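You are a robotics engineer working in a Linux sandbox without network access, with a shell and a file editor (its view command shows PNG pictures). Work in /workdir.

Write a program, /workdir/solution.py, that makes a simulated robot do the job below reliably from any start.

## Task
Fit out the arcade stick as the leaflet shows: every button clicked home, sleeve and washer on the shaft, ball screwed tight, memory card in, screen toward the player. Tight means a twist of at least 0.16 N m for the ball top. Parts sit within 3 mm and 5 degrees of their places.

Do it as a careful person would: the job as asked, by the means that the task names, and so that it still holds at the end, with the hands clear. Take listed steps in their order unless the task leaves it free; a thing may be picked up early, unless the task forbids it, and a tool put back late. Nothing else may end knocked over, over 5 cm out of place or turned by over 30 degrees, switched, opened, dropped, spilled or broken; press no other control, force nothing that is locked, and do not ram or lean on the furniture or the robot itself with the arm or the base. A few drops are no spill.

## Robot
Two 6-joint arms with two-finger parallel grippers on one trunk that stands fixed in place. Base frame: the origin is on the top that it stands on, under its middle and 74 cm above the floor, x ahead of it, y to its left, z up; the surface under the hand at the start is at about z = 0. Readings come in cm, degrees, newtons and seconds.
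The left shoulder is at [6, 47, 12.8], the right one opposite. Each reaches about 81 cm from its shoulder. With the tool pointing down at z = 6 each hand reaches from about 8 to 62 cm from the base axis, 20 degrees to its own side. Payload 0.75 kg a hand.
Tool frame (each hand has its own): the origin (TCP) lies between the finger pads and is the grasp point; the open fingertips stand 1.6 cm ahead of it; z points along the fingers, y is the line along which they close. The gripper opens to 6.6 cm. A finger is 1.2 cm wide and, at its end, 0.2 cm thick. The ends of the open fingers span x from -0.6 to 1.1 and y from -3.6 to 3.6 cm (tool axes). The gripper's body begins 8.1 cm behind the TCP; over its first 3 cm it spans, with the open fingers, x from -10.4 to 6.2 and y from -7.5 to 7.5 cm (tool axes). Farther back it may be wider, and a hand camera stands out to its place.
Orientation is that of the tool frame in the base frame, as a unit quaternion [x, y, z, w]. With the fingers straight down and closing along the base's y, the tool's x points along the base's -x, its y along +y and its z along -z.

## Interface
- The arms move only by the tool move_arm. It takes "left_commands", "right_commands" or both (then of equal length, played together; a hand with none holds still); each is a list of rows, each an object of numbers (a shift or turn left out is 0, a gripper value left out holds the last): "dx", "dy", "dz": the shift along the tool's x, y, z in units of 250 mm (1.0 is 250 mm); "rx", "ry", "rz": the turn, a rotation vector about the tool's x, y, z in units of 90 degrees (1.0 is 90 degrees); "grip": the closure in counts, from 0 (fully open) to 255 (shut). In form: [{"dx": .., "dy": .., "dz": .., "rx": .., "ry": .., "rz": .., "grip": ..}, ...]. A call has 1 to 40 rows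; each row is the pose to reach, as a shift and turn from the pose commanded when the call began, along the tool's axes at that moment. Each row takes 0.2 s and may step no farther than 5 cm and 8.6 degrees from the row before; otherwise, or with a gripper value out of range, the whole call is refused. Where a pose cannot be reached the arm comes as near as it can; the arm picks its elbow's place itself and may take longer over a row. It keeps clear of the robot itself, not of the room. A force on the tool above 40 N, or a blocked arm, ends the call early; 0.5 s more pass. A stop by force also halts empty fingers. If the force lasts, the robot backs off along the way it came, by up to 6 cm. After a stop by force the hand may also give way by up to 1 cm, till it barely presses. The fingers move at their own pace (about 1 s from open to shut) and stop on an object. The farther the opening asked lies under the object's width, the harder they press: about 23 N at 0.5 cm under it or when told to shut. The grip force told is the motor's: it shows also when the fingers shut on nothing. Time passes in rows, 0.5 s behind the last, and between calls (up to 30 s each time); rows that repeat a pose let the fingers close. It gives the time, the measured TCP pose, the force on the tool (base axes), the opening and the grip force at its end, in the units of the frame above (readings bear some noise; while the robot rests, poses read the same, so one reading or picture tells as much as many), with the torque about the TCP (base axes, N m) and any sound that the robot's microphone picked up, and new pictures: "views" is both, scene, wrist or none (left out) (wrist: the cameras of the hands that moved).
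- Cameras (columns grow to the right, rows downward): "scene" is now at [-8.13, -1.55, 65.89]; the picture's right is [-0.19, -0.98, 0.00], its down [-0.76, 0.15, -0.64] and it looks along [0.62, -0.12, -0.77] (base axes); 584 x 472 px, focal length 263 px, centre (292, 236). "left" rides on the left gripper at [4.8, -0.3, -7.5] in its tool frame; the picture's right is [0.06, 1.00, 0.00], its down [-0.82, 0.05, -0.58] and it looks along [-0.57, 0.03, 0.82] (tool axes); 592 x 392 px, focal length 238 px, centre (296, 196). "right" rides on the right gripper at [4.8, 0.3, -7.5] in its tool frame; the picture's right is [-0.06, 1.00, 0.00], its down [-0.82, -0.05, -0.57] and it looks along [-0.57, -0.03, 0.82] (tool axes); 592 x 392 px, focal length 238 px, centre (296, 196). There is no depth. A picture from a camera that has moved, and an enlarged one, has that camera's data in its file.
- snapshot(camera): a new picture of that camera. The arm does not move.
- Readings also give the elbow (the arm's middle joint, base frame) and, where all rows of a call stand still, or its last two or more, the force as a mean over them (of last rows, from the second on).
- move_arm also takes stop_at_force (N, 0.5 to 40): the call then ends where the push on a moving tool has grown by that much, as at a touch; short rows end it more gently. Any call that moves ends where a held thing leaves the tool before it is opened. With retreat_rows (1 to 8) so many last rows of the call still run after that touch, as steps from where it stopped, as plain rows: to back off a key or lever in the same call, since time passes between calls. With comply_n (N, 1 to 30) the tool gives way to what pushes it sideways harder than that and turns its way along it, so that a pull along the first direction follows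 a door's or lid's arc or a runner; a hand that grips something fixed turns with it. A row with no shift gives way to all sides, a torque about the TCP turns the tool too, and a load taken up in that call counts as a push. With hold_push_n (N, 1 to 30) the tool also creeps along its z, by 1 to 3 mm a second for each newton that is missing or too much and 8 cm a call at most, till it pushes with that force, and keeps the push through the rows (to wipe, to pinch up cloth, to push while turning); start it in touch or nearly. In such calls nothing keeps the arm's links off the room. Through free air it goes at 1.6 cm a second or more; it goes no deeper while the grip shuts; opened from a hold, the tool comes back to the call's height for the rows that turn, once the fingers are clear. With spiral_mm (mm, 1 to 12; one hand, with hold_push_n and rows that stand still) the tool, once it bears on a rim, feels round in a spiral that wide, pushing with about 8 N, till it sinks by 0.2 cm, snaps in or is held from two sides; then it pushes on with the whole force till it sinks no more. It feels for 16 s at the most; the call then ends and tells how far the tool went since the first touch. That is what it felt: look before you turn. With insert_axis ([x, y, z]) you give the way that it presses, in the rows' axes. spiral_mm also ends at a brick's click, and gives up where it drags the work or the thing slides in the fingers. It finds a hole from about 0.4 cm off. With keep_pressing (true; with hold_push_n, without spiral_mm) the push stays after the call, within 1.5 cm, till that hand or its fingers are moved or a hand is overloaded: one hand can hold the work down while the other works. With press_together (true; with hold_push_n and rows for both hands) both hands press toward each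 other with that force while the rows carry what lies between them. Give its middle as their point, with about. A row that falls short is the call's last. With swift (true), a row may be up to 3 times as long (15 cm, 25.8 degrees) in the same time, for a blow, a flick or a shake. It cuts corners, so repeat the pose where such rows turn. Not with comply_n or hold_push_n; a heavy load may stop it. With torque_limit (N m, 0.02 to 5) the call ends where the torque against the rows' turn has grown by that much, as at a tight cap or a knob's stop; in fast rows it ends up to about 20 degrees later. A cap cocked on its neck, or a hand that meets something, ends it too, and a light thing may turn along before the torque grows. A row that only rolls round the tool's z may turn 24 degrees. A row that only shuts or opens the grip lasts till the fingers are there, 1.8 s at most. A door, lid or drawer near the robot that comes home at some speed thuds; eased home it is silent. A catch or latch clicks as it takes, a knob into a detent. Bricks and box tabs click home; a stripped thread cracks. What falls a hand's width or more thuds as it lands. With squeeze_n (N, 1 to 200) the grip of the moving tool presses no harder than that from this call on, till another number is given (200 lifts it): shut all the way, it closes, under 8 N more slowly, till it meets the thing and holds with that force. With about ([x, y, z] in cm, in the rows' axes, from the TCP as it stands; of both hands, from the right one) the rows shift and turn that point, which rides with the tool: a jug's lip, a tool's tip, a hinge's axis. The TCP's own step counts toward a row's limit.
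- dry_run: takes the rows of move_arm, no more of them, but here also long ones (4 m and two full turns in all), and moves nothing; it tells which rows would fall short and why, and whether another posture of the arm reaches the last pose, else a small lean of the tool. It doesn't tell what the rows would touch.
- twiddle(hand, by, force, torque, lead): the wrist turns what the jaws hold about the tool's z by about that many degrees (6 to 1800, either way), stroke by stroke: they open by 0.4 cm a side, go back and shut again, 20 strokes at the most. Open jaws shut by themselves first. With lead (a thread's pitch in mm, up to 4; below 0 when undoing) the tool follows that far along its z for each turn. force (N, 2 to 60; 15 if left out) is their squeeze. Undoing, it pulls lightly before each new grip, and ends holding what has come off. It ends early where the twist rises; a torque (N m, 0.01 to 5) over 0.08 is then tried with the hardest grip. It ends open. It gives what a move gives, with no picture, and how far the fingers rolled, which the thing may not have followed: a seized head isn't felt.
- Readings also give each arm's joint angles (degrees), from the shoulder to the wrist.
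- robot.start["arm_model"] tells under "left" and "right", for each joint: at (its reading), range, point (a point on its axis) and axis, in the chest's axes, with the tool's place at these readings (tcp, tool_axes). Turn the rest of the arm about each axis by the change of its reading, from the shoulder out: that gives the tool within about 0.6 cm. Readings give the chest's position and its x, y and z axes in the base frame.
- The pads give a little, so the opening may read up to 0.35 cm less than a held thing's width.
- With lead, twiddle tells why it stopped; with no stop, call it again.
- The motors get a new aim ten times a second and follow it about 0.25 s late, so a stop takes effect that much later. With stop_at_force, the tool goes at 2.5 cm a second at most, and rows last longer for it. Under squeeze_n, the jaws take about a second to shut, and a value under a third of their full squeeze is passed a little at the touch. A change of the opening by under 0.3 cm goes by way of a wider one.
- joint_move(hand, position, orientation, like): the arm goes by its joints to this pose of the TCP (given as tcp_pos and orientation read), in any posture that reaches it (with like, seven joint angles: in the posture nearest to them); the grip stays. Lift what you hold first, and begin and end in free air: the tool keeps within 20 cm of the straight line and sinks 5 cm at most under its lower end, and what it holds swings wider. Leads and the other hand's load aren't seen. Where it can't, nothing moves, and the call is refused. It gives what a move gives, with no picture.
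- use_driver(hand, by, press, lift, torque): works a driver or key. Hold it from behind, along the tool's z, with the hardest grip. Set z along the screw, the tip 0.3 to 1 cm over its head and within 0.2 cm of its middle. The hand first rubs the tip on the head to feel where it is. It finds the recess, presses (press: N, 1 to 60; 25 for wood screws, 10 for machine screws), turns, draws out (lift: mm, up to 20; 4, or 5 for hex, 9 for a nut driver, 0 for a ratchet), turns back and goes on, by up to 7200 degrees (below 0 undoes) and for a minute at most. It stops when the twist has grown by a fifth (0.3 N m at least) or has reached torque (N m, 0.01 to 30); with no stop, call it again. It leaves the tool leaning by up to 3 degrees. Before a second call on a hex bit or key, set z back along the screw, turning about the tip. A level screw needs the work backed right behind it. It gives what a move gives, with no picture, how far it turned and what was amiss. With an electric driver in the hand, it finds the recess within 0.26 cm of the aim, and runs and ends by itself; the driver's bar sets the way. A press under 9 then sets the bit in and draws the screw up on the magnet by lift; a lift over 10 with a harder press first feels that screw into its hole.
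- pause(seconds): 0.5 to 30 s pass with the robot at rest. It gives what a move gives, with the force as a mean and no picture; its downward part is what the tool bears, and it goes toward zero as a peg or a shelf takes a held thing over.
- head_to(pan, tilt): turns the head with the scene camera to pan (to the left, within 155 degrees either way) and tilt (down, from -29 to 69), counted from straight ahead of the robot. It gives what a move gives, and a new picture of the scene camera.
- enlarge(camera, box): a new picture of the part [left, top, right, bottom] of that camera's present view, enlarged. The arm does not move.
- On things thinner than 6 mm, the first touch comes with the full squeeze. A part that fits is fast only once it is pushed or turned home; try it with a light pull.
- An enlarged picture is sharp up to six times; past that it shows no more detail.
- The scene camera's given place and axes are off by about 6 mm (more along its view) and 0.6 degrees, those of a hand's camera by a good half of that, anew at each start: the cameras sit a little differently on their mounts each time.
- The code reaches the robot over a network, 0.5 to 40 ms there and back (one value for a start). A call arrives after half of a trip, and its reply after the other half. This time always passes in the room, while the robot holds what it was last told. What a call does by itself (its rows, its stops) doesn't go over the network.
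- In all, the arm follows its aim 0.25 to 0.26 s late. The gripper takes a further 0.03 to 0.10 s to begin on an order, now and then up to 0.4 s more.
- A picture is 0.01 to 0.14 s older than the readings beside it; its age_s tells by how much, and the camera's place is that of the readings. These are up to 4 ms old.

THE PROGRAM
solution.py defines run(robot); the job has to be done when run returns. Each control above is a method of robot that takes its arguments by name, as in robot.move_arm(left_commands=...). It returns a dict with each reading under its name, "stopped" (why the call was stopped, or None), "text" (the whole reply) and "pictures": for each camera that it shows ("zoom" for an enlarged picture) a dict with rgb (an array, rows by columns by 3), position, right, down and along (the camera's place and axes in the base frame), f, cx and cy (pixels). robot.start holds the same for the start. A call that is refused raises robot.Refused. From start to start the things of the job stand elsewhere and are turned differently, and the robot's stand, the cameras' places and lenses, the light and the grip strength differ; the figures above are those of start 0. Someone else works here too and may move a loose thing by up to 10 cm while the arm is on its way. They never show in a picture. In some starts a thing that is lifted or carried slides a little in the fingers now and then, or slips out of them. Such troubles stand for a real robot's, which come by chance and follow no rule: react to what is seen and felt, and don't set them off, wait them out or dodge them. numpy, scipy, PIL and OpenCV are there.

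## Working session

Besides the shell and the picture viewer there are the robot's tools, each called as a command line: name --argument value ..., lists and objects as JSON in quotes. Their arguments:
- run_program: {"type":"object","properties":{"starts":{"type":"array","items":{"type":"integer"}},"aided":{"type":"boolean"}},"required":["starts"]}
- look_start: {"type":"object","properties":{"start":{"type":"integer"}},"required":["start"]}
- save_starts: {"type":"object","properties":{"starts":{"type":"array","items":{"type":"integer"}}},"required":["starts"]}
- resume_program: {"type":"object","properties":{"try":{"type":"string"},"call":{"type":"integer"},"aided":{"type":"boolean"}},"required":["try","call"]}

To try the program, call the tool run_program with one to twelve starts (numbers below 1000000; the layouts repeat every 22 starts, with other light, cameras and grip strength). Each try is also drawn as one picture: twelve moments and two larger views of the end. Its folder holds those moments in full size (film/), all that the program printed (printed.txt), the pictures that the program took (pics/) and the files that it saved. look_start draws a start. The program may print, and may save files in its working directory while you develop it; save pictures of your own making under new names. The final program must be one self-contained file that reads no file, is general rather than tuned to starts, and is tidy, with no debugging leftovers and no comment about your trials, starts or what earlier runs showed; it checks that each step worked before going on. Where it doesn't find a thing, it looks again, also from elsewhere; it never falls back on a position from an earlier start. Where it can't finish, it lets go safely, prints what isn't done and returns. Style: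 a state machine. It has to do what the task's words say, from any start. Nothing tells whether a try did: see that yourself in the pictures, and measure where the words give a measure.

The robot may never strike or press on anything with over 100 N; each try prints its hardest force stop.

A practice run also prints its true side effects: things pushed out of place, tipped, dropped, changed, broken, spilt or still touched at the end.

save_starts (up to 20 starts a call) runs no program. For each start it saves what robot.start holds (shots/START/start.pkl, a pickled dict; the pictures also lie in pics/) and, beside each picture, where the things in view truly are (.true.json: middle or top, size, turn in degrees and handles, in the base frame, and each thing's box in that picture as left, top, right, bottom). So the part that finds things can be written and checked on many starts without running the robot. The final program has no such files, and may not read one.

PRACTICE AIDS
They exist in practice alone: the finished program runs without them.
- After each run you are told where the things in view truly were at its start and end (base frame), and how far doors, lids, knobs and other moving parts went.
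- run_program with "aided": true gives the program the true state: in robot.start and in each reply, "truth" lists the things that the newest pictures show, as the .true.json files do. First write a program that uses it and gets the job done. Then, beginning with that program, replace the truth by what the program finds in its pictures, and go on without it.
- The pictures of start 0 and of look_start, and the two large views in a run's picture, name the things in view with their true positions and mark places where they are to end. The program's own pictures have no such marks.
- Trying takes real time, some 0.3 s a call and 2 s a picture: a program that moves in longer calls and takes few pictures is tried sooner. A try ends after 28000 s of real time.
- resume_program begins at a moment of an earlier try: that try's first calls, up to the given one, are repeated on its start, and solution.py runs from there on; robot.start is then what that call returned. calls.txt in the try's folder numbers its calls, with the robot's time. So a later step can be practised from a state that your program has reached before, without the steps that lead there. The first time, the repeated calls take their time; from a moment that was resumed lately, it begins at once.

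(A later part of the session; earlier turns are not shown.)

```bash
cd /workdir && cat src/40_arm.py src/50_plan.py
```

```text
# ---------------------------------------------------------------- the arms

UPPER_ARM = np.array([5.955, 0.0, 30.0])
FOREARM = 30.0
HAND_LENGTH = 19.97
TIP = 1.6
FULL_OPENING = 6.6
JOINT_RANGE = np.array([[-170, -95, 8, -165, 12, -165], [170, 65, 170, 165, 119, 165]])


def finger_edges(opening):
    """Points on the fingers' outlines as the hand camera sees them, with their directions (tool frame)."""
    points, tangents = [], []
    for s in (-1, 1):
        y = opening / 2 - 0.015
        for a, b, count in (((-0.2, y, 1.47), (-0.93, y + 0.206, -0.53), 30),
                            ((0.82, y, 1.46), (-0.2, y, 1.47), 14),
                            ((1.22, y + 1.04, -0.54), (0.82, y + 0.135, 1.46), 30)):
            a, b = np.array(a) * [1, s, 1], np.array(b) * [1, s, 1]
            points.append(a + np.linspace(0.1, 0.9, count)[:, None] * (b - a))
            tangents.append(np.tile(s * (b - a), (count, 1)))
    return np.vstack(points), np.vstack(tangents)


def mount_from_fingers(view):
    """Where the camera sits on the tool, from a view (in the tool frame) of the open fingers."""
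    light = np.log(cv2.GaussianBlur(view.rgb[..., 1], (0, 0), 0.7) + 80)
    points, tangents = finger_edges(FULL_OPENING)
    offset = np.zeros(3)
    for reach in (24, 16, 8, 4, 3, 3):
        pixels, normals = across(view, points - offset, tangents)
        ticks = np.arange(-reach, reach + 0.1, 0.25)
        profile = sample(light, pixels[:, None] + normals[:, None] * ticks[:, None])
        dark = profile[:, :-8] < profile.min(1, keepdims=True) + 0.3
        rise = (profile[:, 8:] - profile[:, :-8]) * dark
        targets, found = pixels + normals * ticks[rise.argmax(1) + 4, None], rise.max(1) > 0.1
        offset = robust_fit(lambda x: ((view.project(points - x) - targets) * normals).sum(1)[found],
                            [1.0] * 3, reach / 6, offset)
    return shift(*offset) @ view.pose


class Blocked(Exception):
    """A move was cut short or cannot be made."""


class Arm:
    """One arm, steered in true poses: it allows for its joints' offsets, sag and friction."""

    def __init__(self, robot, side):
        self.robot, self.side = robot, side
        start = robot.start
        self.shoulder = np.add(start["chest position"], start["arm_model"][side]["point"][1])
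        self.offsets = np.zeros(6)
        self.calibrated = False
        self.balance = None
        self.sounds = ""
        self.read(start)
        self.given_mount = inv(self.reading) @ View.of(start["pictures"][side]).pose
        self.mount = self.given_mount
        self.command = self.q - self.lag(self.q, 0)

    def forward(self, q):
        return (shift(*self.shoulder) @ turn("z", q[0]) @ turn("y", q[1]) @ shift(*UPPER_ARM)
                @ turn("y", q[2] - 90) @ shift(FOREARM) @ turn("x", q[3]) @ turn("y", q[4])
                @ turn("x", q[5]) @ shift(HAND_LENGTH) @ turn("y", 90))

    def to_wrist(self, pose):
        return pose[:3, 3] - HAND_LENGTH * pose[:3, 2] - self.shoulder

    def joints(self, pose):
        """The joint angles, elbow up, that bring the tool to a pose or stretch toward it."""
        w = self.to_wrist(pose)
        out, span, upper = norm(w[:2]), norm(w), norm(UPPER_ARM)
        rise = np.arctan2(w[2], out) + np.arccos(min(1, (upper ** 2 + span ** 2 - FOREARM ** 2) / (2 * upper * span)))
        shoulder = heading(UPPER_ARM[::2]) - np.degrees(rise)
        pitch = heading([out - upper * np.cos(rise), upper * np.sin(rise) - w[2]])
        m = turn("y", -pitch) @ turn("z", -heading(w)) @ pose @ turn("y", -90)
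        return np.array([heading(w), shoulder, pitch + 90 - shoulder, heading([-m[2, 0], m[1, 0]]),
                         heading([m[0, 0], norm(m[1:3, 0])]), heading([m[0, 2], m[0, 1]])])

    def reaches(self, pose, stretch=58.0):
        if norm(self.to_wrist(pose)) > stretch:
            return False
        q = self.joints(pose)
        return bool(np.all((q > JOINT_RANGE[0]) & (q < JOINT_RANGE[1])))

    def bearing(self, point):
        return heading(point[:2] - self.shoulder[:2])

    def read(self, reply):
        self.reply = reply
        self.reading = shift(*reply[f"{self.side}_tcp_pos"])
        self.reading[:3, :3] = Rotation.from_quat(reply[f"{self.side}_orientation"]).as_matrix()
        self.q = self.joints(self.reading)
        self.opening = reply[f"{self.side}_grip_width"]
        self.force = np.array(reply[f"{self.side}_force"])
        self.twist = -np.dot(reply[f"{self.side}_ft_torque"], self.reading[:3, 2])
        self.sounds += "".join(line for line in reply["text"].splitlines() if line.startswith("heard"))

    @property
    def pose(self):
        return self.forward(self.q + self.offsets)

    def view_of(self, picture):
        view = View.of(picture)
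        view.pose = self.forward(self.joints(view.pose @ inv(self.given_mount)) + self.offsets) @ self.mount
        return view

    def jump(self, pose):
        """Goes to a pose by the robot's own planner, after which the command is known exactly."""
        try:
            self.read(self.robot.joint_move(hand=self.side, position=pose[:3, 3].tolist(),
                                            orientation=Rotation.from_matrix(pose[:3, :3]).as_quat().tolist()))
            self.command = self.joints(pose)
        except self.robot.Refused:
            note("jump refused")  #dev
            self.glide(pose, 3)

    def play(self, commands, opening=None, **options):
        """Sends joint commands as rows, with more rows between those that lie far apart."""
        poses, last = [self.forward(self.command)], self.command
        for q in commands:
            step = inv(poses[-1]) @ self.forward(q)
            count = int(max(norm(step[:3, 3]) / 4.6, norm(rotvec_of(step)) / 8.0)) + 1
            poses += [self.forward(between) for between in np.linspace(last, q, count + 1)[1:]]
            last = q
        for first in range(0, len(poses) - 1, 40):
            if not self.send([inv(poses[first]) @ pose for pose in poses[first + 1:first + 41]], opening, **options):
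                raise Blocked(self.reply["stopped"] or "out of reach")
        self.command = last.copy()

    def send(self, steps, opening=None, **options):
        """Sends steps from the commanded pose; False if the call was cut short."""
        rows = [dict(zip(("dx", "dy", "dz", "rx", "ry", "rz"), np.r_[step[:3, 3] / 25, rotvec_of(step) / 90].tolist()))
                for step in steps]
        if opening is not None:
            rows[0]["grip"] = float(255 * (1 - np.clip(opening / FULL_OPENING, 0, 1)))
        self.read(self.robot.move_arm(**{f"{self.side}_commands": rows}, **options))
        if self.reply["stopped"] or "out of reach" in self.reply["text"]:
            self.command = self.q.copy()
            return False
        return True

    def roll(self, angle, **options):
        """Turns the hand about its own axis; False if that was cut short."""
        self.command[5] += angle
        return self.send([turn("z", a) for a in np.linspace(0, angle, int(abs(angle) / 23) + 2)[1:]], **options)

    @staticmethod
    def lag(q, direction):
        """How far the joints stand from their commands while they move in these directions (-1 to 1)."""
        load = np.sin(np.radians(q[1] + 11))
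        rising = np.array([-0.17, 0.6 * load ** 2, -0.08, -0.25, -0.2, -0.25])
        falling = np.array([0.17, 1.6 + 1.5 * load, 0.8, 0.25, 0.45, 0.25])
        return (rising + falling) / 2 + direction * (rising - falling) / 2

    def follow(self, path, **options):
        """Moves through true joint angles, leading each joint by its lag, and ends without strain."""
        commands, last, direction = [], self.q, np.zeros(6)
        for q in np.array(path) - self.offsets:
            direction = np.clip(direction + (q - last) / 0.1, -1, 1)
            commands.append(q - self.lag(q, direction))
            last = q
        self.play([*commands, commands[-1], last - self.lag(last, 0)], **options)

    def line(self, start, goal, pace):
        """Joint angles along a straight way of the tool, slowing down toward its end."""
        step = inv(start) @ goal
        rotvec = rotvec_of(step)
        count = int(1.5 * max(norm(step[:3, 3]) / pace, norm(rotvec) / 7)) + 1
        shares = np.sin(np.linspace(0, np.pi / 2, count + 1)[1:])
        return [self.joints(start @ shift(*(s * step[:3, 3])) @ spin(s * rotvec)) for s in shares]

    def glide(self, goal, pace=1.0, **options):
        self.follow(self.line(self.pose, goal, pace), **options)

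    def turns_to(self, point, target):
        """The turns of waist, shoulder and elbow that bring a point of the tool to a nearby target."""
        here = apply(self.pose, point)
        levers = np.array([apply(self.forward(self.q + self.offsets + 0.1 * d), point) - here for d in np.eye(6)[:3]]) / 0.1
        return np.linalg.solve(levers.T, target - here), levers

    def aim(self, point, target, tolerance):
        """Nudges waist and elbow till the shoulder alone can lower a point of the tool onto a target."""
        for _ in range(5):
            turns, levers = self.turns_to(point, target)
            turns = np.r_[turns * (np.abs(turns) * norm(levers[:, :2], axis=1) > tolerance) * [1, 0, 1], 0, 0, 0]
            if not turns.any() or apply(self.pose, point)[2] < target[2] + 0.2:
                return
            way = np.sign(turns)
            verge = self.q - self.lag(self.q, 0.7 * way)
            self.play([verge + way * np.maximum(0, way * (self.command - verge)) + 0.8 * turns])

    def lower(self, point, height):
        """Lowers a point of the tool a little by the shoulder alone; gives how far it stays above that height."""
        turns, levers = self.turns_to(point, apply(self.pose, point))
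        drop = (height - apply(self.pose, point)[2]) / levers[1, 2] * np.eye(6)[1]
        self.follow([self.q + self.offsets + share * drop for share in (0.25, 0.5, 0.7, 0.85, 1)])
        return apply(self.pose, point)[2] - height

    def grip(self, opening, **options):
        self.play([self.q - self.lag(self.q, 0)] * 2, opening, **options)


# ---------------------------------------------------------------- keeping clear of things

FIXTURES = [(block(200, 200, -10, 0), shift()),  # the bench
            (lathe((5.5, 0), (5.5, 4)), shift()), (lathe((4, 0), (4, 70)), shift()),  # the robot's trunk
            (lathe((11, 0), (11, 5)), shift(6, 47)), (lathe((11, 0), (11, 5)), shift(6, -47)),  # the arms' feet
            (lathe((7.5, 0), (7.5, 17)), shift(6, 47)), (lathe((7.5, 0), (7.5, 17)), shift(6, -47)),
            (block(30, 30, 0, 5), shift(50, 55.5)), (block(30, 30, 0, 11), shift(45, 68)),  # other people's work
            (block(40, 30, 0, 5), shift(40, -89.5))]
HAND_BODY = np.array([(x, y, z) for z in (-8.1, -11) for x in np.linspace(-10.4, 6.2, 9) for y in (-2.3, 0, 2.3)]
                     + [(x, y, z) for z in (-8.1, -11) for x in (-2.7, 0, 2.7) for y in (-7.5, -5, 5, 7.5)]
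                     + [(x, y, z) for z in (-15, -20) for x, y in ((-8, 0), (4, 0), (0, 4), (0, -4))])


def finger_points(opening):
    return np.array([(x, s * (opening / 2 + thickness), TIP - back)
                     for back in (0, 0.7, 1.5, 2.5, 4, 6, 8) for s in (-1, 1)
                     for x in (max(-0.3 - 0.36 * back, -2.7), 0.3, min(0.9 + 0.22 * back, 2.7))
                     for thickness in (0, min(0.2 + 0.42 * back, 3))])


class Solids:
    """Blocks, and cylinders around turned pieces, each given with its pose."""

    def __init__(self, solids):
        self.frames = np.array([inv(pose) for _, pose in solids])
        self.low, self.high = (np.array([end(piece, 0) for piece, _ in solids])[:, None] for end in (np.min, np.max))
        self.round = np.array([norm(piece[:, :2], axis=1).max() < 1.01 * piece[:, :2].max(0).min() for piece, _ in solids])

    def distances(self, points, which):
        frames, high, turned = self.frames[which], self.high[which], self.round[which]
        p = points @ frames[:, :3, :3].transpose(0, 2, 1) + frames[:, None, :3, 3]
        beyond = np.maximum(self.low[which] - p, p - high)
        beyond[turned, :, :2] = norm(p[turned, :, :2], axis=2, keepdims=True) - high[turned, :, :1] - [0, 99]
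        return norm(np.maximum(beyond, 0), axis=2) + np.minimum(beyond.max(2), 0)

    def clearance(self, points):
        """How near the points come to any solid, up to 3 cm."""
        middle = points.mean(0, keepdims=True)
        near = self.distances(middle, np.s_[:])[:, 0] < norm(points - middle, axis=1).max() + 3
        return self.distances(points, near).min(initial=3)

    def room(self, pose, opening):
        """The least room around the hand as it comes straight down to a pose."""
        return min(self.clearance(np.vstack([apply(pose, points) + z * UP for z in (0, 2, 4)]))
                   for points in (finger_points(opening), HAND_BODY))


def solids_on(bench, but=None):
    """Everything that stands on the bench, as pieces with their poses."""
    a, _, _, d = LEAFLET_CORNERS
    solids = [*FIXTURES[1:], (CASE_CORNERS, bench.case), (lathe((0.45, 0), (0.45, SHAFT_TOP)), bench.case @ shift(*SHAFT)),
              (block(4, 22, 0, norm(d - a) + 1), bench.leaflet @ turn("y", angle_between(d - a, UP)) @ shift(3.5))]
    if bench.holder is not None:
        solids.append((HOLDER.corners, bench.holder))
        solids += [(lathe((0.6, 0), (0.6, PEG_TOP)), bench.holder @ shift(y=y)) for y in PEGS]
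    placed = {**bench.loose, **{part: bench.seat(part) for part in bench.fitted}}
    return Solids(solids + [(piece, pose) for part, pose in placed.items() if part is not but for piece in part.pieces])


# ---------------------------------------------------------------- planning

TRAVEL_HEIGHT = 13.5
RELEASE_GAP = 0.7
FIRST_STROKE = 110
LEANS = (0, 10, -10, 20, -20, 30, 40, -38, 52)
PINCHES = {"button": (2.32, 0.85), "card": (5.9, 1.4), "sleeve": (1.9, 0.8), "washer": (0.1, 0.55),
           "ball": (BALL_MIDDLE, 1.1)}  # how high a part is pinched, and how far the fingertips reach past that


@dataclass
class Plan:
    """A pose for an arm's tool, with the fingers' opening there and the pose of the part."""
    cost: float
    arm: Arm
    tool: np.ndarray
    opening: float
    pose: np.ndarray

    @property
    def hold(self):
        return inv(self.tool) @ self.pose


def cheapest(plans):
    return min(plans, key=lambda plan: plan.cost, default=None)


def width_in(part, hold):
    return np.ptp(apply(hold, part.corners)[:, 1])


def posture_cost(arm, tool):
    """How awkward a tool pose is for an arm; infinite where it cannot come straight down to it."""
    if not (arm.reaches(tool, 59.3) and arm.reaches(shift(z=3) @ tool, 60) and apply(tool, HAND_BODY)[:, 2].min() > 0.8):
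        return np.inf
    q, stretch = arm.joints(tool), norm(arm.to_wrist(tool))
    return (angle_between(tool[:3, 2], -UP) / 15 + abs(q[3]) / 40 + (q[5] / 130) ** 2
            + max(0, stretch - 55) / 3 + 2 * max(0, stretch - 57.5))


def room_cost(room):
    return np.inf if room < 0.1 else 5 * max(0, 1.1 - room) ** 2


def pinch(part, pose, yaw, lean):
    """The tool pose that pinches a part, with the fingertips kept off what it lies on."""
    height, past = PINCHES[part.kind]
    tool = pointing_down(apply(pose, [0, 0, height]), yaw, lean) @ shift(0 if part is BALL else -0.25, 0, past - TIP)
    floor = apply(pose, part.corners)[:, 2].min() - (0.8 if part is WASHER and 1.2 < pose[2, 3] < 3 else 0)
    tips = apply(tool, [(-0.3, 0, TIP), (0.9, 0, TIP)])[:, 2].min()
    return shift(z=max(0, floor + (0 if part is WASHER else 0.15) - tips)) @ tool


def grasps(bench, arm, part):
    """The ways in which an arm can take a loose part."""
    pose, solids = bench.loose[part], solids_on(bench, part)
    if part is BALL or part is not CARD and abs(pose[2, 2]) > 0.9:
        yaws = heading(pose[:, 2]) * (abs(pose[2, 2]) < 0.99) + np.arange(0, 360, 15)
    elif abs(pose[2, 2]) > 0.9:
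        yaws = heading(pose[:, 0]) + np.arange(0, 360, 90)
    else:
        yaws = heading(pose[:, 2]) + np.arange(0, 360, 180)
    for yaw, lean in itertools.product(yaws, LEANS):
        tool = pinch(part, pose, yaw, lean)
        cost = posture_cost(arm, tool)
        for gap in (0.8, 0.4) if cost < np.inf else ():
            opening = min(FULL_OPENING, width_in(part, inv(tool) @ pose) + 2 * gap)
            total = cost + room_cost(solids.room(tool, opening)) + 3 * (0.8 - gap)
            if total < np.inf:
                yield Plan(total, arm, tool, opening, pose)


def fittings(bench, arm, part, hold):
    """The ways in which an arm can bring a part, held like this, over its seat."""
    solids, opening = solids_on(bench, part), width_in(part, hold) + RELEASE_GAP
    for yaw in [0] if part is CARD else range(0, 360, 15):
        pose = bench.seat(part) @ turn("z", yaw)
        tool = pose @ inv(hold)
        tool[2, 3] += max(0, PANEL_HEIGHT + 0.75 - apply(tool, finger_points(opening))[:, 2].min())
        if angle_between(tool[:3, 2], -UP) > (8 if part is BALL else 45):
            return
        cost = posture_cost(arm, tool) + (posture_cost(arm, tool @ turn("z", FIRST_STROKE)) if part is BALL else 0)
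        if cost < np.inf and (room := solids.room(tool, opening)) > 0.1:
            view = View(np.empty((390, 590, 0)), shift(z=2) @ tool @ arm.mount, 238, np.array([295, 195]))
            seen = view.shows(view.project(apply(bench.case, bench.marks.points))).mean()
            yield Plan(cost + room_cost(room + 0.5) + 6 * max(0, 0.6 - seen), arm, tool, opening, tool @ hold)


def free_spots(bench, part):
    """Places on the open bench where both arms work well, each with a cost, the best first."""
    solids, spots = solids_on(bench, part), []
    for x, y in itertools.product(range(8, 50, 2), range(-54, 8, 2)):
        room = solids.distances(np.array([[x, y, 0.5], [x, y, 2.5]]), np.s_[:]).min() - part.radius
        if room > 1.5:
            spots.append((abs(norm([x - 6, y + 47]) - 38) / 8 + 0.6 * max(0, 6 - room), np.array([x, y, 0.0])))
    return sorted(spots, key=lambda spot: spot[0])


def placings(bench, arm, part, hold, spots):
    """The ways in which an arm can lay a held part down on one of these spots, upright if it can."""
    solids, opening = solids_on(bench, part), width_in(part, hold) + 2 * RELEASE_GAP
    upright = heading(-hold[[2, 0], 2])
    if part is BALL:
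        leans = {np.clip(upright, min(LEANS), max(LEANS)), 0}
    else:
        leans = {(upright + s * angle_between(rest[:3, 2], UP) + 180) % 360 - 180 for rest in part.rests for s in (-1, 1)}
    for lean in (lean for lean in leans if min(LEANS) - 8 < lean < max(LEANS) + 8):
        reach = 55 + HAND_LENGTH * np.sin(np.radians(abs(lean)))
        near = [spot for spot in spots if norm(spot[1][:2] - arm.shoulder[:2]) < reach]
        for (spot_cost, spot), yaw in itertools.product(near[:24:3], range(0, 360, 30)):
            tool = pointing_down((0, 0, 0), yaw, lean)
            tool[:3, 3] = spot - [*part.middle(tool @ hold)[:2], apply(tool @ hold, part.corners)[:, 2].min()]
            cost = posture_cost(arm, tool) / 2 + spot_cost + angle_between((tool @ hold)[:3, 2], UP) / 8
            if cost < np.inf and (room := solids.room(tool, opening)) > 0.5:
                yield Plan(cost + room_cost(room), arm, tool, opening, tool @ hold)


def pressings(bench, arm, part):
    """The ways in which an arm can set its shut fingertips on top of a seated part."""
    solids, top = solids_on(bench, part), apply(bench.seat(part), part.height * UP)
    for yaw, lean in itertools.product(range(-180, 180, 30), (0, 10, 20, 30, 40)):
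        tool = pointing_down(top, heading(-arm.pose[:, 0]) + yaw, lean) @ shift(-0.3, 0, -TIP)
        cost = posture_cost(arm, tool)
        if cost < np.inf:
            yield Plan(cost + room_cost(solids.room(tool, 0) + 0.5) + abs(yaw) / 60, arm, tool, 0, bench.seat(part))


def viewpoints(bench, arm, point, facing=UP):
    """The poses from which an arm's camera sees a point well, and a surface there that faces that way."""
    solids = solids_on(bench)
    for yaw, lean in itertools.product(range(0, 360, 20), (-15, 0, 20, 40)):
        tool = pointing_down(point, yaw, lean) @ shift(3, 0, -9)
        cost, eye = posture_cost(arm, tool), apply(tool, arm.mount[:3, 3])
        if cost < np.inf and solids.room(tool, FULL_OPENING) > 1.2:
            screened = solids.clearance(np.linspace(point + 4 * unit(eye - point), eye, 12)) < 0.5
            yield Plan(cost / 2 + 5 * (1 - np.dot(unit(eye - point), facing)) + 3 * screened, arm, tool, FULL_OPENING, tool)


def within_reach(arm, pose, stretch=59.0):
    """The pose, drawn in toward the shoulder as far as need be."""
    w = arm.to_wrist(pose)
    excess = norm(w[:2]) - np.sqrt(stretch ** 2 - w[2] ** 2)
    return shift(*(-max(0, excess) * unit(w[:2]))) @ pose


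def route(bench, arm, goal, points):
    """Joint angles that take the tool up, over everything and down to a goal."""
    solids, start, best = solids_on(bench), arm.pose, (-np.inf, None)
    hang = max(-(points @ pose[2, :3]).min() for pose in (start, goal))

    def lifted(pose, height):
        return within_reach(arm, shift(z=max(0, height - pose[2, 3])) @ pose)

    for height, tuck in itertools.product((0, TRAVEL_HEIGHT - 6, TRAVEL_HEIGHT - 3, TRAVEL_HEIGHT, TRAVEL_HEIGHT + 6), (0, 8)):
        a, b = lifted(start, height + hang), lifted(goal, height + hang)
        step = inv(a) @ b
        count = int(1.4 * max(norm(step[:3, 3]) / 4, np.abs(arm.joints(a) - arm.joints(b)).max() / 9)) + 2
        over = []
        for s in (1 - np.cos(np.linspace(0, np.pi, count + 1)[1:])) / 2:
            pose = arm.forward((1 - s) * arm.joints(a) + s * arm.joints(b))
            pose[2, 3] = (1 - s) * a[2, 3] + s * b[2, 3]
            pose[:2, 3] -= tuck * np.sin(np.pi * s) * unit(arm.to_wrist(pose)[:2])
            over.append(arm.joints(within_reach(arm, pose)))
        room = min(solids.clearance(apply(arm.forward(q), points)) for q in over)
        if room > best[0]:
            best = (room, arm.line(start, a, 2.5) + over + arm.line(b, goal, 2.5))
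        if room > 1.3:
            break
    return best[1]
```

```bash
cd /workdir && cat src/60_eyes.py
```

```text
# ---------------------------------------------------------------- looking

WORK_AREA = np.array([[0, 24, 0], [56, 24, 0], [60, -60, 0], [14, -60, 0], [-2, -38, 0]], float)


class Eyes:
    """Keeps what is known of the bench up to date from the cameras."""

    def __init__(self, robot, bench):
        self.robot, self.bench = robot, bench

    def enlarged(self, camera, view, low, high):
        box = np.r_[np.maximum(low, 0), np.minimum(high, view.size)].astype(int).tolist()
        return self.robot.enlarge(camera=camera, box=box)["pictures"]["zoom"]

    def scene(self, pan, tilt):
        """A plain and a sharp view of the bench, both set right by the case; None if that is not found."""
        whole = View.of(self.robot.head_to(pan=pan, tilt=tilt)["pictures"]["scene"])
        pixels = whole.project(WORK_AREA).clip(0, whole.size)
        middle, size = (pixels.min(0) + pixels.max(0)) / 2, whole.size * max(np.ptp(pixels, axis=0) / whole.size) / 2
        corners = [middle + size * step for step in itertools.product((-1, 0), repeat=2)]
        sharp = stitched(whole, [View.of(self.enlarged("scene", whole, c - 1, c + size + 2)) for c in corners])
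        case = self.bench.marks.find_case(sharp, shift(*WORK_AREA.mean(0)[:2], PANEL_HEIGHT), 22, range(0, 360, 3), 4)
        if case is None:
            return None
        fix = spin(0.6 * swing(case[:3, 2], UP), whole.eye)
        ray = (fix @ case)[:3, 3] - whole.eye
        fix = shift(*(ray * ((PANEL_HEIGHT - whole.eye[2]) / ray[2] - 1))) @ fix
        self.bench.case, gains = levelled(fix @ case), mat_balance(sharp.rgb)
        return [View(view.rgb * gains, fix @ view.pose, view.focal, view.centre) for view in (whole, sharp)]

    def survey(self, pan, tilt):
        """Finds the case, the leaflet, the holder and the loose parts with the scene camera."""
        bench, views = self.bench, self.scene(pan, tilt)
        if views is None:
            return False
        bench.leaflet = find_leaflet(views[0])
        bench.holder = None
        bench.holder = bench.recognise(views[1], [HOLDER], 0.1).get(HOLDER)
        bench.loose.update(bench.recognise(views[1], bench.unfitted, 0.1))
        return True

    def calibrate(self, arm, shots):
        """Finds an arm's camera mount and joint offsets from (joint readings, picture) pairs over the case.

        Gives the number of pictures that agree with the result."""
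        fingers = View.of(shots[0][1])
        fingers.pose, fingers.rgb = arm.given_mount, np.max([shot[1]["rgb"] for shot in shots], 0).astype(np.float32)
        mount = arm.mount = mount_from_fingers(fingers)
        arm.balance = mat_balance(np.vstack([shot[1]["rgb"] for shot in shots]).astype(np.float32))
        sightings = []
        for q, picture in shots:
            view = arm.view_of(picture)
            case = self.bench.marks.find_case(view, self.bench.case, 11, range(-21, 22, 3), 12)
            if case is not None:
                sightings.append((q, inv(view.pose) @ case))
                if norm((case - self.bench.case)[:2, 3]) > 2.5:
                    self.bench.case = levelled(case)

        def residuals(x):
            case = levelled(self.bench.case) @ shift(*x[9:11]) @ turn("z", x[11])
            errors = [inv(case) @ arm.forward(q + x[:6]) @ shift(*x[12:]) @ spin(x[6:9], UP) @ mount @ seen
                      for q, seen in sightings]
            return np.concatenate([np.r_[error[:3, 3], 0.25 * rotvec_of(error)] for error in errors])

        if len(sightings) < 2:
            return 0
        x = None
        for scale in (0.5, 0.2, 0.1):
            x = robust_fit(residuals, [2, 2.5, 2.5, 7, 7, 7, 0.7, 0.7, 0.7, 1.5, 1.5, 2, 1, 1], scale, x)
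        arm.offsets, arm.mount = x[:6], spin(x[6:9], UP) @ mount
        note('calib', arm.side, x, 'mount', mount[:3, 3], 'res', np.abs(residuals(x)).reshape(-1, 6).max(1))  #dev
        return int((np.abs(residuals(x)).reshape(-1, 6).max(1) < 0.25).sum())

    def hand_view(self, arm):
        view = arm.view_of(self.robot.snapshot(camera=arm.side)["pictures"][arm.side])
        view.rgb *= arm.balance
        return view

    def close_up(self, arm, view, points):
        """An enlarged view of some points with a margin around them."""
        pixels = view.project(points)
        half = view.size * min(0.5, max(1 / 10, *(0.5 * np.ptp(pixels, axis=0) + 22) / view.size))
        middle = np.clip((pixels.min(0) + pixels.max(0)) / 2, half, view.size - half)
        zoom = arm.view_of(self.enlarged(arm.side, view, middle - half, middle + half))
        zoom.rgb *= arm.balance
        return zoom

    def update_case(self, view):
        """Measures the case's pose anew; False if it is not seen about where it was."""
        case = self.bench.marks.find_case(view, self.bench.case, 3, range(-6, 7, 3), 4)
        if case is None or norm((case - self.bench.case)[:3, 3]) > 3:
            note("case lost", case is None)  #dev
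            return False
        self.bench.case = case
        return True

    def update_parts(self, arm, view, near, held=None):
        """Recognises the loose parts around a point in a hand camera's view, past the pieces that are held.

        Gives, for each part found, the share of its outline that agrees."""
        bench, screened, shares = self.bench, finger_mask(arm, view) | silhouette(view, held or [], 6), {}
        for part, pose in bench.recognise(view, bench.unfitted[held is not None:], 0.3, screened, near).items():
            pose, share = refine_lying(view, part, pose, 0.2)
            if share > 0.45:
                bench.loose[part], shares[part] = turned_like(part, pose, bench.loose.get(part, pose)), share
        return shares

    def locate(self, arm, view, part, wide):
        """Updates a loose part's pose, widely or closely; False if the view does not show the part."""
        pose, share = refine_lying(view, part, self.bench.loose[part], 0.7 if wide else 0.2)
        rival = self.update_parts(arm, view, pose[:3, 3]).get(part, 0) if wide else 0
        note("locate", wide, round(rival, 2), round(share, 2), P(pose), tru(arm, part))  #dev
        if share > max(rival + 0.05, 0.55 if wide else 0.4):
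            self.bench.loose[part] = pose
            return True
        return rival > 0

    def held(self, arm, view, part, hold):
        """The pose of a part in the fingers (tool frame), and the share of its outline that agrees."""
        view = View(view.rgb, arm.mount, view.focal, view.centre)
        spread = np.array([0.35, 0.06, 0.35, *([0.01] * 3 if part is BALL else [1, 5, 1])])
        fit = refine(view, part, hold, spread)
        return fit if fit[1] > 0.65 else max(fit, refine(view, part, hold, 2.2 * spread), key=lambda option: option[1])

    def over_seat(self, view, part, height, leeway):
        """How high a part, expected at about that height, stands over its seat; None if it is not seen there."""
        hidden = max(0, -part.seat[2] - height)
        shown = replace(part, pieces=tuple(np.maximum(piece, [-9, -9, hidden]) for piece in part.pieces))
        pose, share = refine(view, shown, self.bench.seat(part) @ shift(z=height), [0.04, 0.04, leeway, 0.5, 0.5, 0.5])
        note("over_seat", P(inv(self.bench.seat(part)) @ pose), round(share, 2))  #dev
        return (inv(self.bench.seat(part)) @ pose)[2, 3] if share > 0.45 else None


def finger_mask(arm, view):
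    """Which pixels of a hand camera's view the fingers cover."""
    points = finger_points(arm.opening)
    fingers = [points[s * points[:, 1] > 0] for s in (-1, 1)]
    return silhouette(View(view.rgb, arm.mount, view.focal, view.centre), fingers, int(view.focal / 100))
```

```bash
cd /workdir && cat src/70_job.py
```

```text
# ---------------------------------------------------------------- the job

PARKING = {"left": pointing_down((30, 44, 26), 0), "right": pointing_down((30, -47, 26), 0)}
HEAD_POSES = ((-20, 58), (-8, 54), (-32, 62))
# Heights of a part's foot over the panel: clear of its seat, at the seat's mouth, surely in it, and when let go.
INSERTIONS = {"button": (0, 0, -0.15, -0.9), "card": (0, 0, -0.15, -3.3), "sleeve": (SHAFT_TOP, 2.7, 2.48, 0.3),
              "washer": (SHAFT_TOP, 2.6, 2.22, 0.8), "ball": (SHAFT_TOP, SHAFT_TOP, 3.38, 3.38)}
LIGHT_SQUEEZE, FULL_SQUEEZE = 8, 200
AROUND_BALL = 2 * BALL_RADIUS + 1.2
TIGHT = 0.3  # N m as the wrist reads it, which includes its own friction


class State(Enum):
    PREPARE = auto()
    SURVEY = auto()
    SEARCH = auto()
    CHOOSE = auto()
    CALIBRATE = auto()
    EXAMINE = auto()
    GRASP = auto()
    PUT_DOWN = auto()
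    CARRY = auto()
    INSERT = auto()
    PRESS = auto()
    THREAD = auto()
    SCREW = auto()
    TIGHTEN = auto()
    CHECK = auto()
    RECOVER = auto()
    FINISH = auto()
    DONE = auto()


# How often a state may come round for one part before the job is given up.
PATIENCE = {state: 12 for state in State} | {State.CHOOSE: 80, State.SEARCH: 40, State.INSERT: 30, State.SCREW: 20}


class Job:
    """The state machine. The method named after a state does that step and returns the next state."""

    def __init__(self, robot):
        self.robot, self.bench = robot, Bench()
        self.eyes = Eyes(robot, self.bench)
        self.arms = Arm(robot, "left"), Arm(robot, "right")
        self.arm = self.arms[1]
        self.part = STEPS[0]
        self.plan = None  # where the tool is going
        self.hold = None  # the pose of the part in the tool's frame, while it is held
        self.examined = False  # whether it is known which way the loose part faces
        self.threaded = False
        self.last_seen = None
        self.visits = Counter()

    def run(self):
        state = State.PREPARE
        while state is not State.DONE:
            self.visits[state] += 1
            if self.visits[state] > PATIENCE[state]:
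                print(f"{self.part.name}: no progress in {state.name}")
                state = State.DONE if state is State.FINISH else State.FINISH
                continue
            note("==", state.name, self.part.name, self.arm.side, self.arm.reply["clock"])  #dev
            checkpoint(self, state)  #dev
            try:
                state = getattr(self, state.name.lower())()
            except (Blocked, self.robot.Refused) as trouble:
                print(f"{self.part.name}: {state.name} was cut short ({trouble})")
                note("!! blocked", trouble)  #dev
                state = State.FINISH if state is State.FINISH else State.RECOVER
        left = ", ".join(part.name for part in self.bench.unfitted)
        print(f"Not done: {left}" if left else "The arcade stick is fitted out.")

    # ---- finding the next part

    def prepare(self):
        for arm in self.arms:
            arm.jump(PARKING[arm.side])
        return State.SURVEY

    def survey(self):
        self.park()
        found = self.eyes.survey(*HEAD_POSES[(self.visits[State.SURVEY] - 1) % len(HEAD_POSES)])
        note("survey", found, {p.name[:6]: P(T)[:3].round(1).tolist() for p, T in self.bench.loose.items()})  #dev
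        return State.CHOOSE if found else State.SURVEY

    def search(self):
        """Looks at one more of the places that the scene camera sees badly."""
        around_case = [(0, 13), (-9, 13), (9, 13), (-18, 0), (18, 0), (-7, 0), (7, 0), (-7, -13), (7, -13)]
        places = [*([] if self.last_seen is None else [self.last_seen[:2]]),
                  *(apply(self.bench.case, [*place, 0])[:2] for place in around_case),
                  *itertools.product((48, 30, 14), (-52, -35, -17, 0, 17)), (2, -28), (2, 20)]
        place = np.array([*places[(self.visits[State.SEARCH] - 1) % len(places)], PANEL_HEIGHT])
        plan = self.best(plan for arm in self.arms for plan in viewpoints(self.bench, arm, place))
        if plan is None:
            return State.SEARCH
        if not self.employ(plan.arm):
            return State.CALIBRATE
        self.travel(plan.tool, FULL_OPENING)
        self.eyes.update_parts(self.arm, self.eyes.hand_view(self.arm), place)
        return State.CHOOSE if self.visits[State.SEARCH] % 10 or self.part in self.bench.loose else State.SURVEY

    def choose(self):
        """Picks the arm and the grasp: one that can fit the part, or else one that can lay it down better."""
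        bench, part = self.bench, self.part
        if part not in bench.loose:
            return State.SEARCH if self.visits[State.SURVEY] else State.SURVEY
        if part in (CARD, BALL) and not self.examined:
            return State.EXAMINE
        spots, best = free_spots(bench, part), (np.inf, None)
        for grasp in sorted((plan for arm in self.arms for plan in grasps(bench, arm, part)), key=self.price):
            if self.price(grasp) < best[0]:
                onward = self.onward(grasp.arm, grasp.hold, spots, best[0] - self.price(grasp))[0]
                best = min(best, (self.price(grasp) + onward, grasp), key=lambda option: option[0])
        self.plan = best[1]
        if self.plan is None:
            return self.lose()
        note("choose", round(best[0], 1), self.plan.arm.side, round(self.plan.cost, 1), P(self.plan.tool))  #dev
        return State.GRASP if self.employ(self.plan.arm) else State.CALIBRATE

    def calibrate(self):
        arm, shots = self.arm, []
        over = self.bench.case[:3, 3] + 11 * UP
        spread = 55 if norm(over - arm.shoulder) < 58 else 40
        for yaw in arm.bearing(over) + np.array([-spread, 0, spread]) * (1.2 - 0.2 * self.visits[State.CALIBRATE]):
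            self.travel(within_reach(arm, pointing_down(over, yaw) @ shift(5), 57), FULL_OPENING)
            shots.append((arm.q, self.robot.snapshot(camera=arm.side)["pictures"][arm.side]))
        agreeing = self.eyes.calibrate(arm, shots)
        arm.calibrated = agreeing >= (3 if self.visits[State.CALIBRATE] < 3 else 2)
        return State.CHOOSE if agreeing else State.SURVEY

    def examine(self):
        """Finds out which way the card's screen or the ball's hole faces."""
        bench, part, pose = self.bench, self.part, self.bench.loose[self.part]
        if part is CARD:
            point, sides = apply(pose, 4.5 * UP), [pose[:3, 1], -pose[:3, 1]]
        else:
            point, sides = part.middle(pose), [UP]
        plan = self.best(plan for arm in self.arms for side in sides for plan in viewpoints(bench, arm, point, side))
        if plan is None:
            return self.lose()
        if not self.employ(plan.arm):
            return State.CALIBRATE
        self.travel(plan.tool, FULL_OPENING)
        view = self.eyes.hand_view(self.arm)
        if not self.eyes.locate(self.arm, view, part, wide=True):
            return self.lose()
        if norm(part.middle(bench.loose[part]) - part.middle(pose)) < 3:
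            pose = bench.loose[part]
            view = self.eyes.close_up(self.arm, view, apply(pose, part.corners))
            seen = with_screen(view, pose) if part is CARD else with_hole(view, pose)
            bench.loose[part], self.examined = pose if seen is None else seen, True
            note("examined", round(heading(bench.loose[part][:, 0])), bench.loose[part][:3, 2], tru(self.arm, part))  #dev
        return State.CHOOSE

    # ---- taking it

    def grasp(self):
        bench, arm, part, plan = self.bench, self.arm, self.part, self.plan
        self.travel(within_reach(arm, shift(z=6) @ plan.tool), FULL_OPENING)
        for height in (2.2, 0.4):
            if not self.eyes.locate(arm, self.eyes.hand_view(arm), part, wide=height > 1):
                return self.lose()
            if norm(part.middle(bench.loose[part]) - part.middle(plan.pose)) > 2.5:
                self.examined = False
                return State.CHOOSE
            plan = cheapest(replace(option, cost=option.cost + change / 5) for option in grasps(bench, arm, part)
                            if (change := norm(rotvec_of(inv(plan.tool) @ option.tool))) < 20)
            if plan is None:
                return State.CHOOSE
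            arm.glide(shift(z=height) @ plan.tool, opening=plan.opening)
        arm.aim(np.zeros(3), plan.tool[:3, 3], 0.08)
        arm.lower(np.zeros(3), plan.tool[2, 3])
        arm.grip(0, squeeze_n=FULL_SQUEEZE)
        hold = inv(arm.pose) @ plan.pose
        note("gripped", P(arm.pose) - P(plan.tool), arm.opening, round(width_in(part, hold), 2), "hold", P(hold))  #dev
        if abs(arm.opening + 0.15 - width_in(part, hold)) > 0.55:
            self.let_go(plan.opening)
            return State.CHOOSE
        self.hold, self.last_seen = hold, bench.loose.pop(part)[:3, 3]
        arm.glide(shift(z=3) @ plan.tool)
        return self.next_with_part() if self.check_hold(self.eyes.hand_view(arm)) else State.RECOVER

    def put_down(self):
        bench, arm, part = self.bench, self.arm, self.part
        plan = cheapest(placings(bench, arm, part, self.hold, free_spots(bench, part)))
        if plan is None:
            raise Blocked("no place to lay it down")
        self.travel(shift(z=3) @ plan.tool)
        view = self.eyes.hand_view(arm)
        if not self.check_hold(view):
            return State.RECOVER
        self.eyes.update_parts(arm, view, plan.pose[:3, 3], pieces_at(part, arm.pose @ self.hold))
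        if solids_on(bench).clearance(apply(plan.pose, part.corners)) < 0.5:
            return State.PUT_DOWN
        goal = plan.pose @ inv(self.hold)
        arm.glide(shift(z=0.6) @ goal)
        self.descend(shift(z=-0.8) @ goal, 0.3)
        bench.loose[part], self.examined = arm.pose @ self.hold, False
        note("put", P(bench.loose[part]), bench.loose[part][:3, 2])  #dev
        self.let_go(plan.opening)
        return State.CHOOSE

    # ---- fitting it

    def carry(self):
        self.plan = cheapest(fittings(self.bench, self.arm, self.part, self.hold))
        if self.plan is None:
            return State.PUT_DOWN
        note("carry", round(self.plan.cost, 1), P(self.plan.tool), self.arm.joints(self.plan.tool))  #dev
        self.travel(within_reach(self.arm, self.tool_at(INSERTIONS[self.part.kind][0] + 2.2)))
        return self.look_at_work(close=False) or State.INSERT

    def insert(self):
        """One try at bringing the held part into or onto its seat."""
        arm, part = self.arm, self.part
        clear, mouth, entered, free = INSERTIONS[part.kind]
        arm.glide(self.tool_at(clear + 0.6))
        if (detour := self.look_at_work(close=True)):
            return detour
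        if clear > mouth or norm((self.tool_at(mouth + 0.55) - arm.pose)[:3] * [4, 4, 4, 1]) > 0.3:
            arm.glide(self.tool_at(mouth + 0.55), 0.3)
        foot = self.hold[:3, 3]
        arm.aim(foot, apply(self.tool_at(mouth), foot), 0.07 if part.kind == "button" else 0.05)
        note("aimed", self.at())  #dev
        arm.lower(foot, apply(self.tool_at(entered - 0.25), foot)[2])
        note("lowered", self.at(), arm.force, tru(arm, part))  #dev
        for radius in (0.08, 0.14, 0.2):
            if self.foot_over_seat()[2] > entered:
                circle = [*ring(radius, 0, 10), *ring(radius, 0, 10)[:2], np.zeros(3)]
                arm.follow([arm.joints(shift(*point) @ self.tool_at(entered - 0.22)) for point in circle])
                note("circled", radius, self.at(), arm.force, tru(arm, part))  #dev
        if self.foot_over_seat()[2] > entered + 0.08:
            return State.INSERT if self.visits[State.INSERT] % 5 else State.PUT_DOWN
        if part is BALL:
            return State.THREAD
        if not self.descend(self.tool_at(max(free, (inv(self.bench.case) @ self.plan.pose)[2, 3])), 0.5):
            return State.INSERT if self.visits[State.INSERT] % 5 else State.PUT_DOWN
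        seen = self.eyes.update_case(self.eyes.hand_view(arm))
        note("in", seen, self.at(), arm.force, tru(arm, part))  #dev
        if seen and norm(self.foot_over_seat()[:2]) > 0.8:
            return State.RECOVER
        self.let_go(self.plan.opening)
        self.bench.cover(part)
        return State.PRESS if part.kind in ("button", "card") else State.CHECK

    def press(self):
        """Pushes a button till it clicks, or the card till it bottoms."""
        arm, part = self.arm, self.part
        tool = cheapest(pressings(self.bench, arm, part)).tool
        arm.glide(shift(z=3) @ tool, 2, opening=FULL_OPENING)
        view, seat = self.eyes.hand_view(arm), self.bench.seat(part)
        if not self.eyes.update_case(view) or self.eyes.over_seat(view, part, 0.4, 0.5) is None:
            return State.CHECK
        tool = shift(*(self.bench.seat(part) - seat)[:3, 3]) @ tool
        arm.glide(shift(z=2.2) @ tool, opening=0)
        arm.sounds = ""
        arm.glide(shift(z=0.3) @ tool, 0.5)
        step = arm.joints(shift(z=-0.25) @ tool) - arm.joints(tool)
        for _ in range(16):
            note("press", (arm.pose - tool)[:3, 3], arm.force, arm.sounds)  #dev
            if arm.force[2] > (10 if part is CARD or "snap" in arm.sounds else 28):
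                break
            arm.play([arm.command + step * (2 if arm.force[2] < 3 else 1)])
        home = part is CARD or "snap" in arm.sounds or self.visits[State.PRESS] > 2
        arm.glide(shift(z=3) @ tool)
        return State.CHECK if home else State.PRESS

    def thread(self):
        """Gives the ball its first turn on the stud, and tries with a light pull whether it has caught."""
        arm = self.arm
        start = shift(z=-0.2) @ arm.pose
        arm.follow([arm.joints(start @ spin([0, 0, angle], self.hold[:3, 3]))
                    for angle in np.linspace(0, FIRST_STROKE, 17)], opening=0, squeeze_n=LIGHT_SQUEEZE)
        note("first stroke", self.at(), arm.force, tru(arm, BALL))  #dev
        arm.glide(shift(z=0.6) @ arm.pose, 0.3)
        view = self.eyes.hand_view(arm)
        self.eyes.update_case(view)
        self.check_hold(view)
        note("pulled", self.at(), arm.force, tru(arm, BALL))  #dev
        self.threaded = self.foot_over_seat()[2] < SHAFT_TOP + 0.05 and norm(self.foot_over_seat()[:2]) < 0.5
        if self.threaded:
            self.hold = None
            return State.SCREW
        arm.grip(0, squeeze_n=FULL_SQUEEZE)
        return State.CARRY

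    def screw(self):
        """One stroke of the wrist with a light grip."""
        if not self.regrip_ball(-150, LIGHT_SQUEEZE):
            return State.CHECK
        free = self.arm.roll(300, torque_limit=0.12)
        note("stroke", free, self.arm.twist, self.arm.force, tru(self.arm, BALL))  #dev
        return State.SCREW if free and self.arm.twist < 0.12 and self.visits[State.SCREW] < 10 else State.TIGHTEN

    def tighten(self):
        """Turns the ball by small steps with the full grip till the twist is there."""
        if not self.regrip_ball(-30, FULL_SQUEEZE):
            return State.CHECK
        twists = []
        while len(twists) < 16 and np.sum(np.array(twists) > TIGHT) < 3:
            self.arm.roll(2.5)
            twists.append(self.arm.twist)
        note("twists", np.array(twists), self.arm.sounds, tru(self.arm, BALL))  #dev
        if sorted(twists)[-3] < 0.8 * TIGHT:
            return State.SCREW
        self.let_go(AROUND_BALL)
        return State.CHECK

    def check(self):
        """Looks whether the part sits in its place, and goes on to the next one."""
        bench, arm, part = self.bench, self.arm, self.part
        if self.visits[State.CHECK] % 2:
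            arm.grip(FULL_OPENING)
        elif (plan := cheapest(viewpoints(bench, arm, apply(bench.case, [*part.seat[:2], 0])))):
            self.travel(plan.tool)
        view = self.eyes.hand_view(arm)
        height = self.eyes.over_seat(view, part, 0, 0.3) if self.eyes.update_case(view) else None
        note("check", height, tru(arm, part))  #dev
        if height is not None and height < 0.22:
            bench.fitted.append(part)
            if not bench.unfitted:
                return State.FINISH
            self.part, self.examined, self.last_seen = bench.unfitted[0], False, None
            self.visits.clear()
            return State.CHOOSE
        if self.visits[State.CHECK] % 2:
            return State.CHECK
        if height is not None and part.kind in ("button", "card"):
            return State.PRESS
        self.last_seen, self.threaded = bench.seat(part)[:3, 3], False
        return self.lose()

    # ---- when things go wrong, and the end

    def recover(self):
        """Gets clear after a move was cut short or the part has left the fingers."""
        arm = self.arm
        if self.threaded:
            return State.SCREW
        if self.hold is not None:
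            self.last_seen = arm.pose[:3, 3]
        arm.glide(within_reach(arm, shift(z=4) @ arm.pose))
        if self.hold is not None and self.check_hold(self.eyes.hand_view(arm)):
            arm.jump(within_reach(arm, shift(z=3) @ arm.pose))
            return self.next_with_part()
        return self.lose()

    def finish(self):
        if self.hold is not None and self.visits[State.FINISH] < 4:
            self.put_down()
            return State.FINISH
        if self.threaded and self.arm.opening < 2 * BALL_RADIUS + 0.5:
            self.let_go(AROUND_BALL)
        self.park()
        return State.DONE

    # ---- what the states share

    def price(self, plan):
        return plan.cost + (plan.arm is not self.arm) + (plan.arm.side == "left") * (2 - plan.arm.calibrated)

    def best(self, plans):
        return min(plans, key=self.price, default=None)

    def onward(self, arm, hold, spots, bound=np.inf):
        """The cost of the best thing to do with the part held like this, and the state that does it."""
        options = [(plan.cost, State.CARRY) for plan in fittings(self.bench, arm, self.part, hold)]
        if min([bound, *(cost for cost, _ in options)]) > 5:
            options += [(plan.cost + 5, State.PUT_DOWN) for plan in placings(self.bench, arm, self.part, hold, spots)]
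        return min(options, key=lambda option: option[0], default=(np.inf, State.PUT_DOWN))

    def next_with_part(self):
        return self.onward(self.arm, self.hold, free_spots(self.bench, self.part))[1]

    def lose(self):
        """Forgets where the part is, so that it is looked for anew."""
        self.bench.loose.pop(self.part, None)
        self.bench.cover()
        self.hold, self.examined = None, False
        return State.SURVEY

    def employ(self, arm):
        """Makes an arm the working one, with the other out of the way; False if it is yet to be calibrated."""
        if arm is not self.arm:
            self.park()
            self.arm = arm
        return arm.calibrated

    def park(self):
        parking = PARKING[self.arm.side]
        if norm((self.arm.pose - parking)[:3, 3]) > 3:
            self.travel(shift(z=-4) @ parking, FULL_OPENING if self.hold is None else None)
            self.arm.jump(parking)

    def travel(self, goal, opening=None):
        points = [finger_points(max(self.arm.opening, opening or 0)), HAND_BODY]
        if self.hold is not None:
            points.append(apply(self.hold, self.part.corners[::1 + len(self.part.corners) // 60]))
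        self.arm.follow(route(self.bench, self.arm, goal, np.vstack(points)), opening=opening)

    def descend(self, goal, step):
        """Goes straight down to a pose in short steps; False if something bears the tool before."""
        drop = self.arm.pose[2, 3] - goal[2, 3]
        for height in np.linspace(drop, 0, int(np.ceil(drop / step)) + 1)[1:] if drop > 0.1 else ():
            self.arm.glide(shift(*height * self.bench.case[:3, 2]) @ goal, 0.3)
            note("  down", round(height, 2), round(self.arm.pose[2, 3] - goal[2, 3] - height, 2), self.arm.force)  #dev
            if self.arm.pose[2, 3] - goal[2, 3] - height > 0.35:
                return False
        return True

    def let_go(self, opening):
        self.arm.grip(opening)
        self.hold = None
        self.arm.glide(within_reach(self.arm, shift(z=3.5) @ self.arm.pose, 60))

    def regrip_ball(self, roll, squeeze):
        """Lets go of the ball on its stud, turns the wrist to that angle and grips anew; False if it is not there."""
        arm = self.arm
        arm.grip(AROUND_BALL)
        arm.roll(roll - arm.command[5])
        note("free twist", arm.twist)  #dev
        view = self.eyes.hand_view(arm)
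        height = self.eyes.over_seat(view, BALL, 0.3, 0.3) if self.eyes.update_case(view) else None
        if height is None:
            self.let_go(AROUND_BALL)
            return False
        goal = pinch(BALL, self.bench.seat(BALL) @ shift(z=height), heading(-arm.pose[:, 0]), 0)
        if norm((goal - arm.pose)[:2, 3]) > 0.5:
            self.travel(shift(z=3.5) @ goal)
        if norm((goal - arm.pose)[:3, 3] * [1, 1, 0.4]) > 0.12:
            arm.glide(goal)
        arm.grip(0, squeeze_n=squeeze)
        return True

    def tool_at(self, height):
        """The tool pose that brings the held part's foot to that height over the panel, in line with its seat."""
        yaw = 0 if self.part is CARD else heading((inv(self.bench.case) @ self.plan.pose)[:, 0])
        return self.bench.case @ shift(*self.part.seat[:2], height) @ turn("z", yaw) @ inv(self.hold)

    def foot_over_seat(self):
        """Where the held part's foot is: beside its seat's axis, and over the panel."""
        return (inv(self.bench.case @ shift(*self.part.seat[:2])) @ self.arm.pose @ self.hold)[:3, 3]

    def check_hold(self, view):
        """Measures how the part lies in the fingers; False if it has left them."""
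        if self.arm.opening < 0.8:
            return False
        hold, share = self.eyes.held(self.arm, view, self.part, self.hold)
        note("held", P(hold), round(share, 2), self.arm.opening); keep_held(self.arm, hold, self.part)  #dev
        if share > 0.4:
            self.hold = hold
        return True

    def look_at_work(self, close):
        """Measures the case and the held part anew; gives the state to go to if the way down is not free."""
        arm, seat = self.arm, self.bench.seat(self.part)
        view = self.eyes.hand_view(arm)
        if not self.eyes.update_case(view):
            self.park()
            self.eyes.scene(*HEAD_POSES[0])
            return State.CARRY
        if close:
            view = self.eyes.close_up(arm, view, apply(arm.pose @ self.hold, self.part.corners))
        if not self.check_hold(view):
            return State.RECOVER
        if norm((self.bench.seat(self.part) - seat)[:3, 3]) > 1.5 or posture_cost(arm, self.tool_at(self.part.seat[2])) == np.inf:
            return State.CARRY
        return None
    def at(self): return P(inv(self.bench.case @ shift(*self.part.seat[:2])) @ self.arm.pose @ self.hold)  #dev


def run(robot):
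    robot = Log(robot)  #dev
    Job(robot).run()
```

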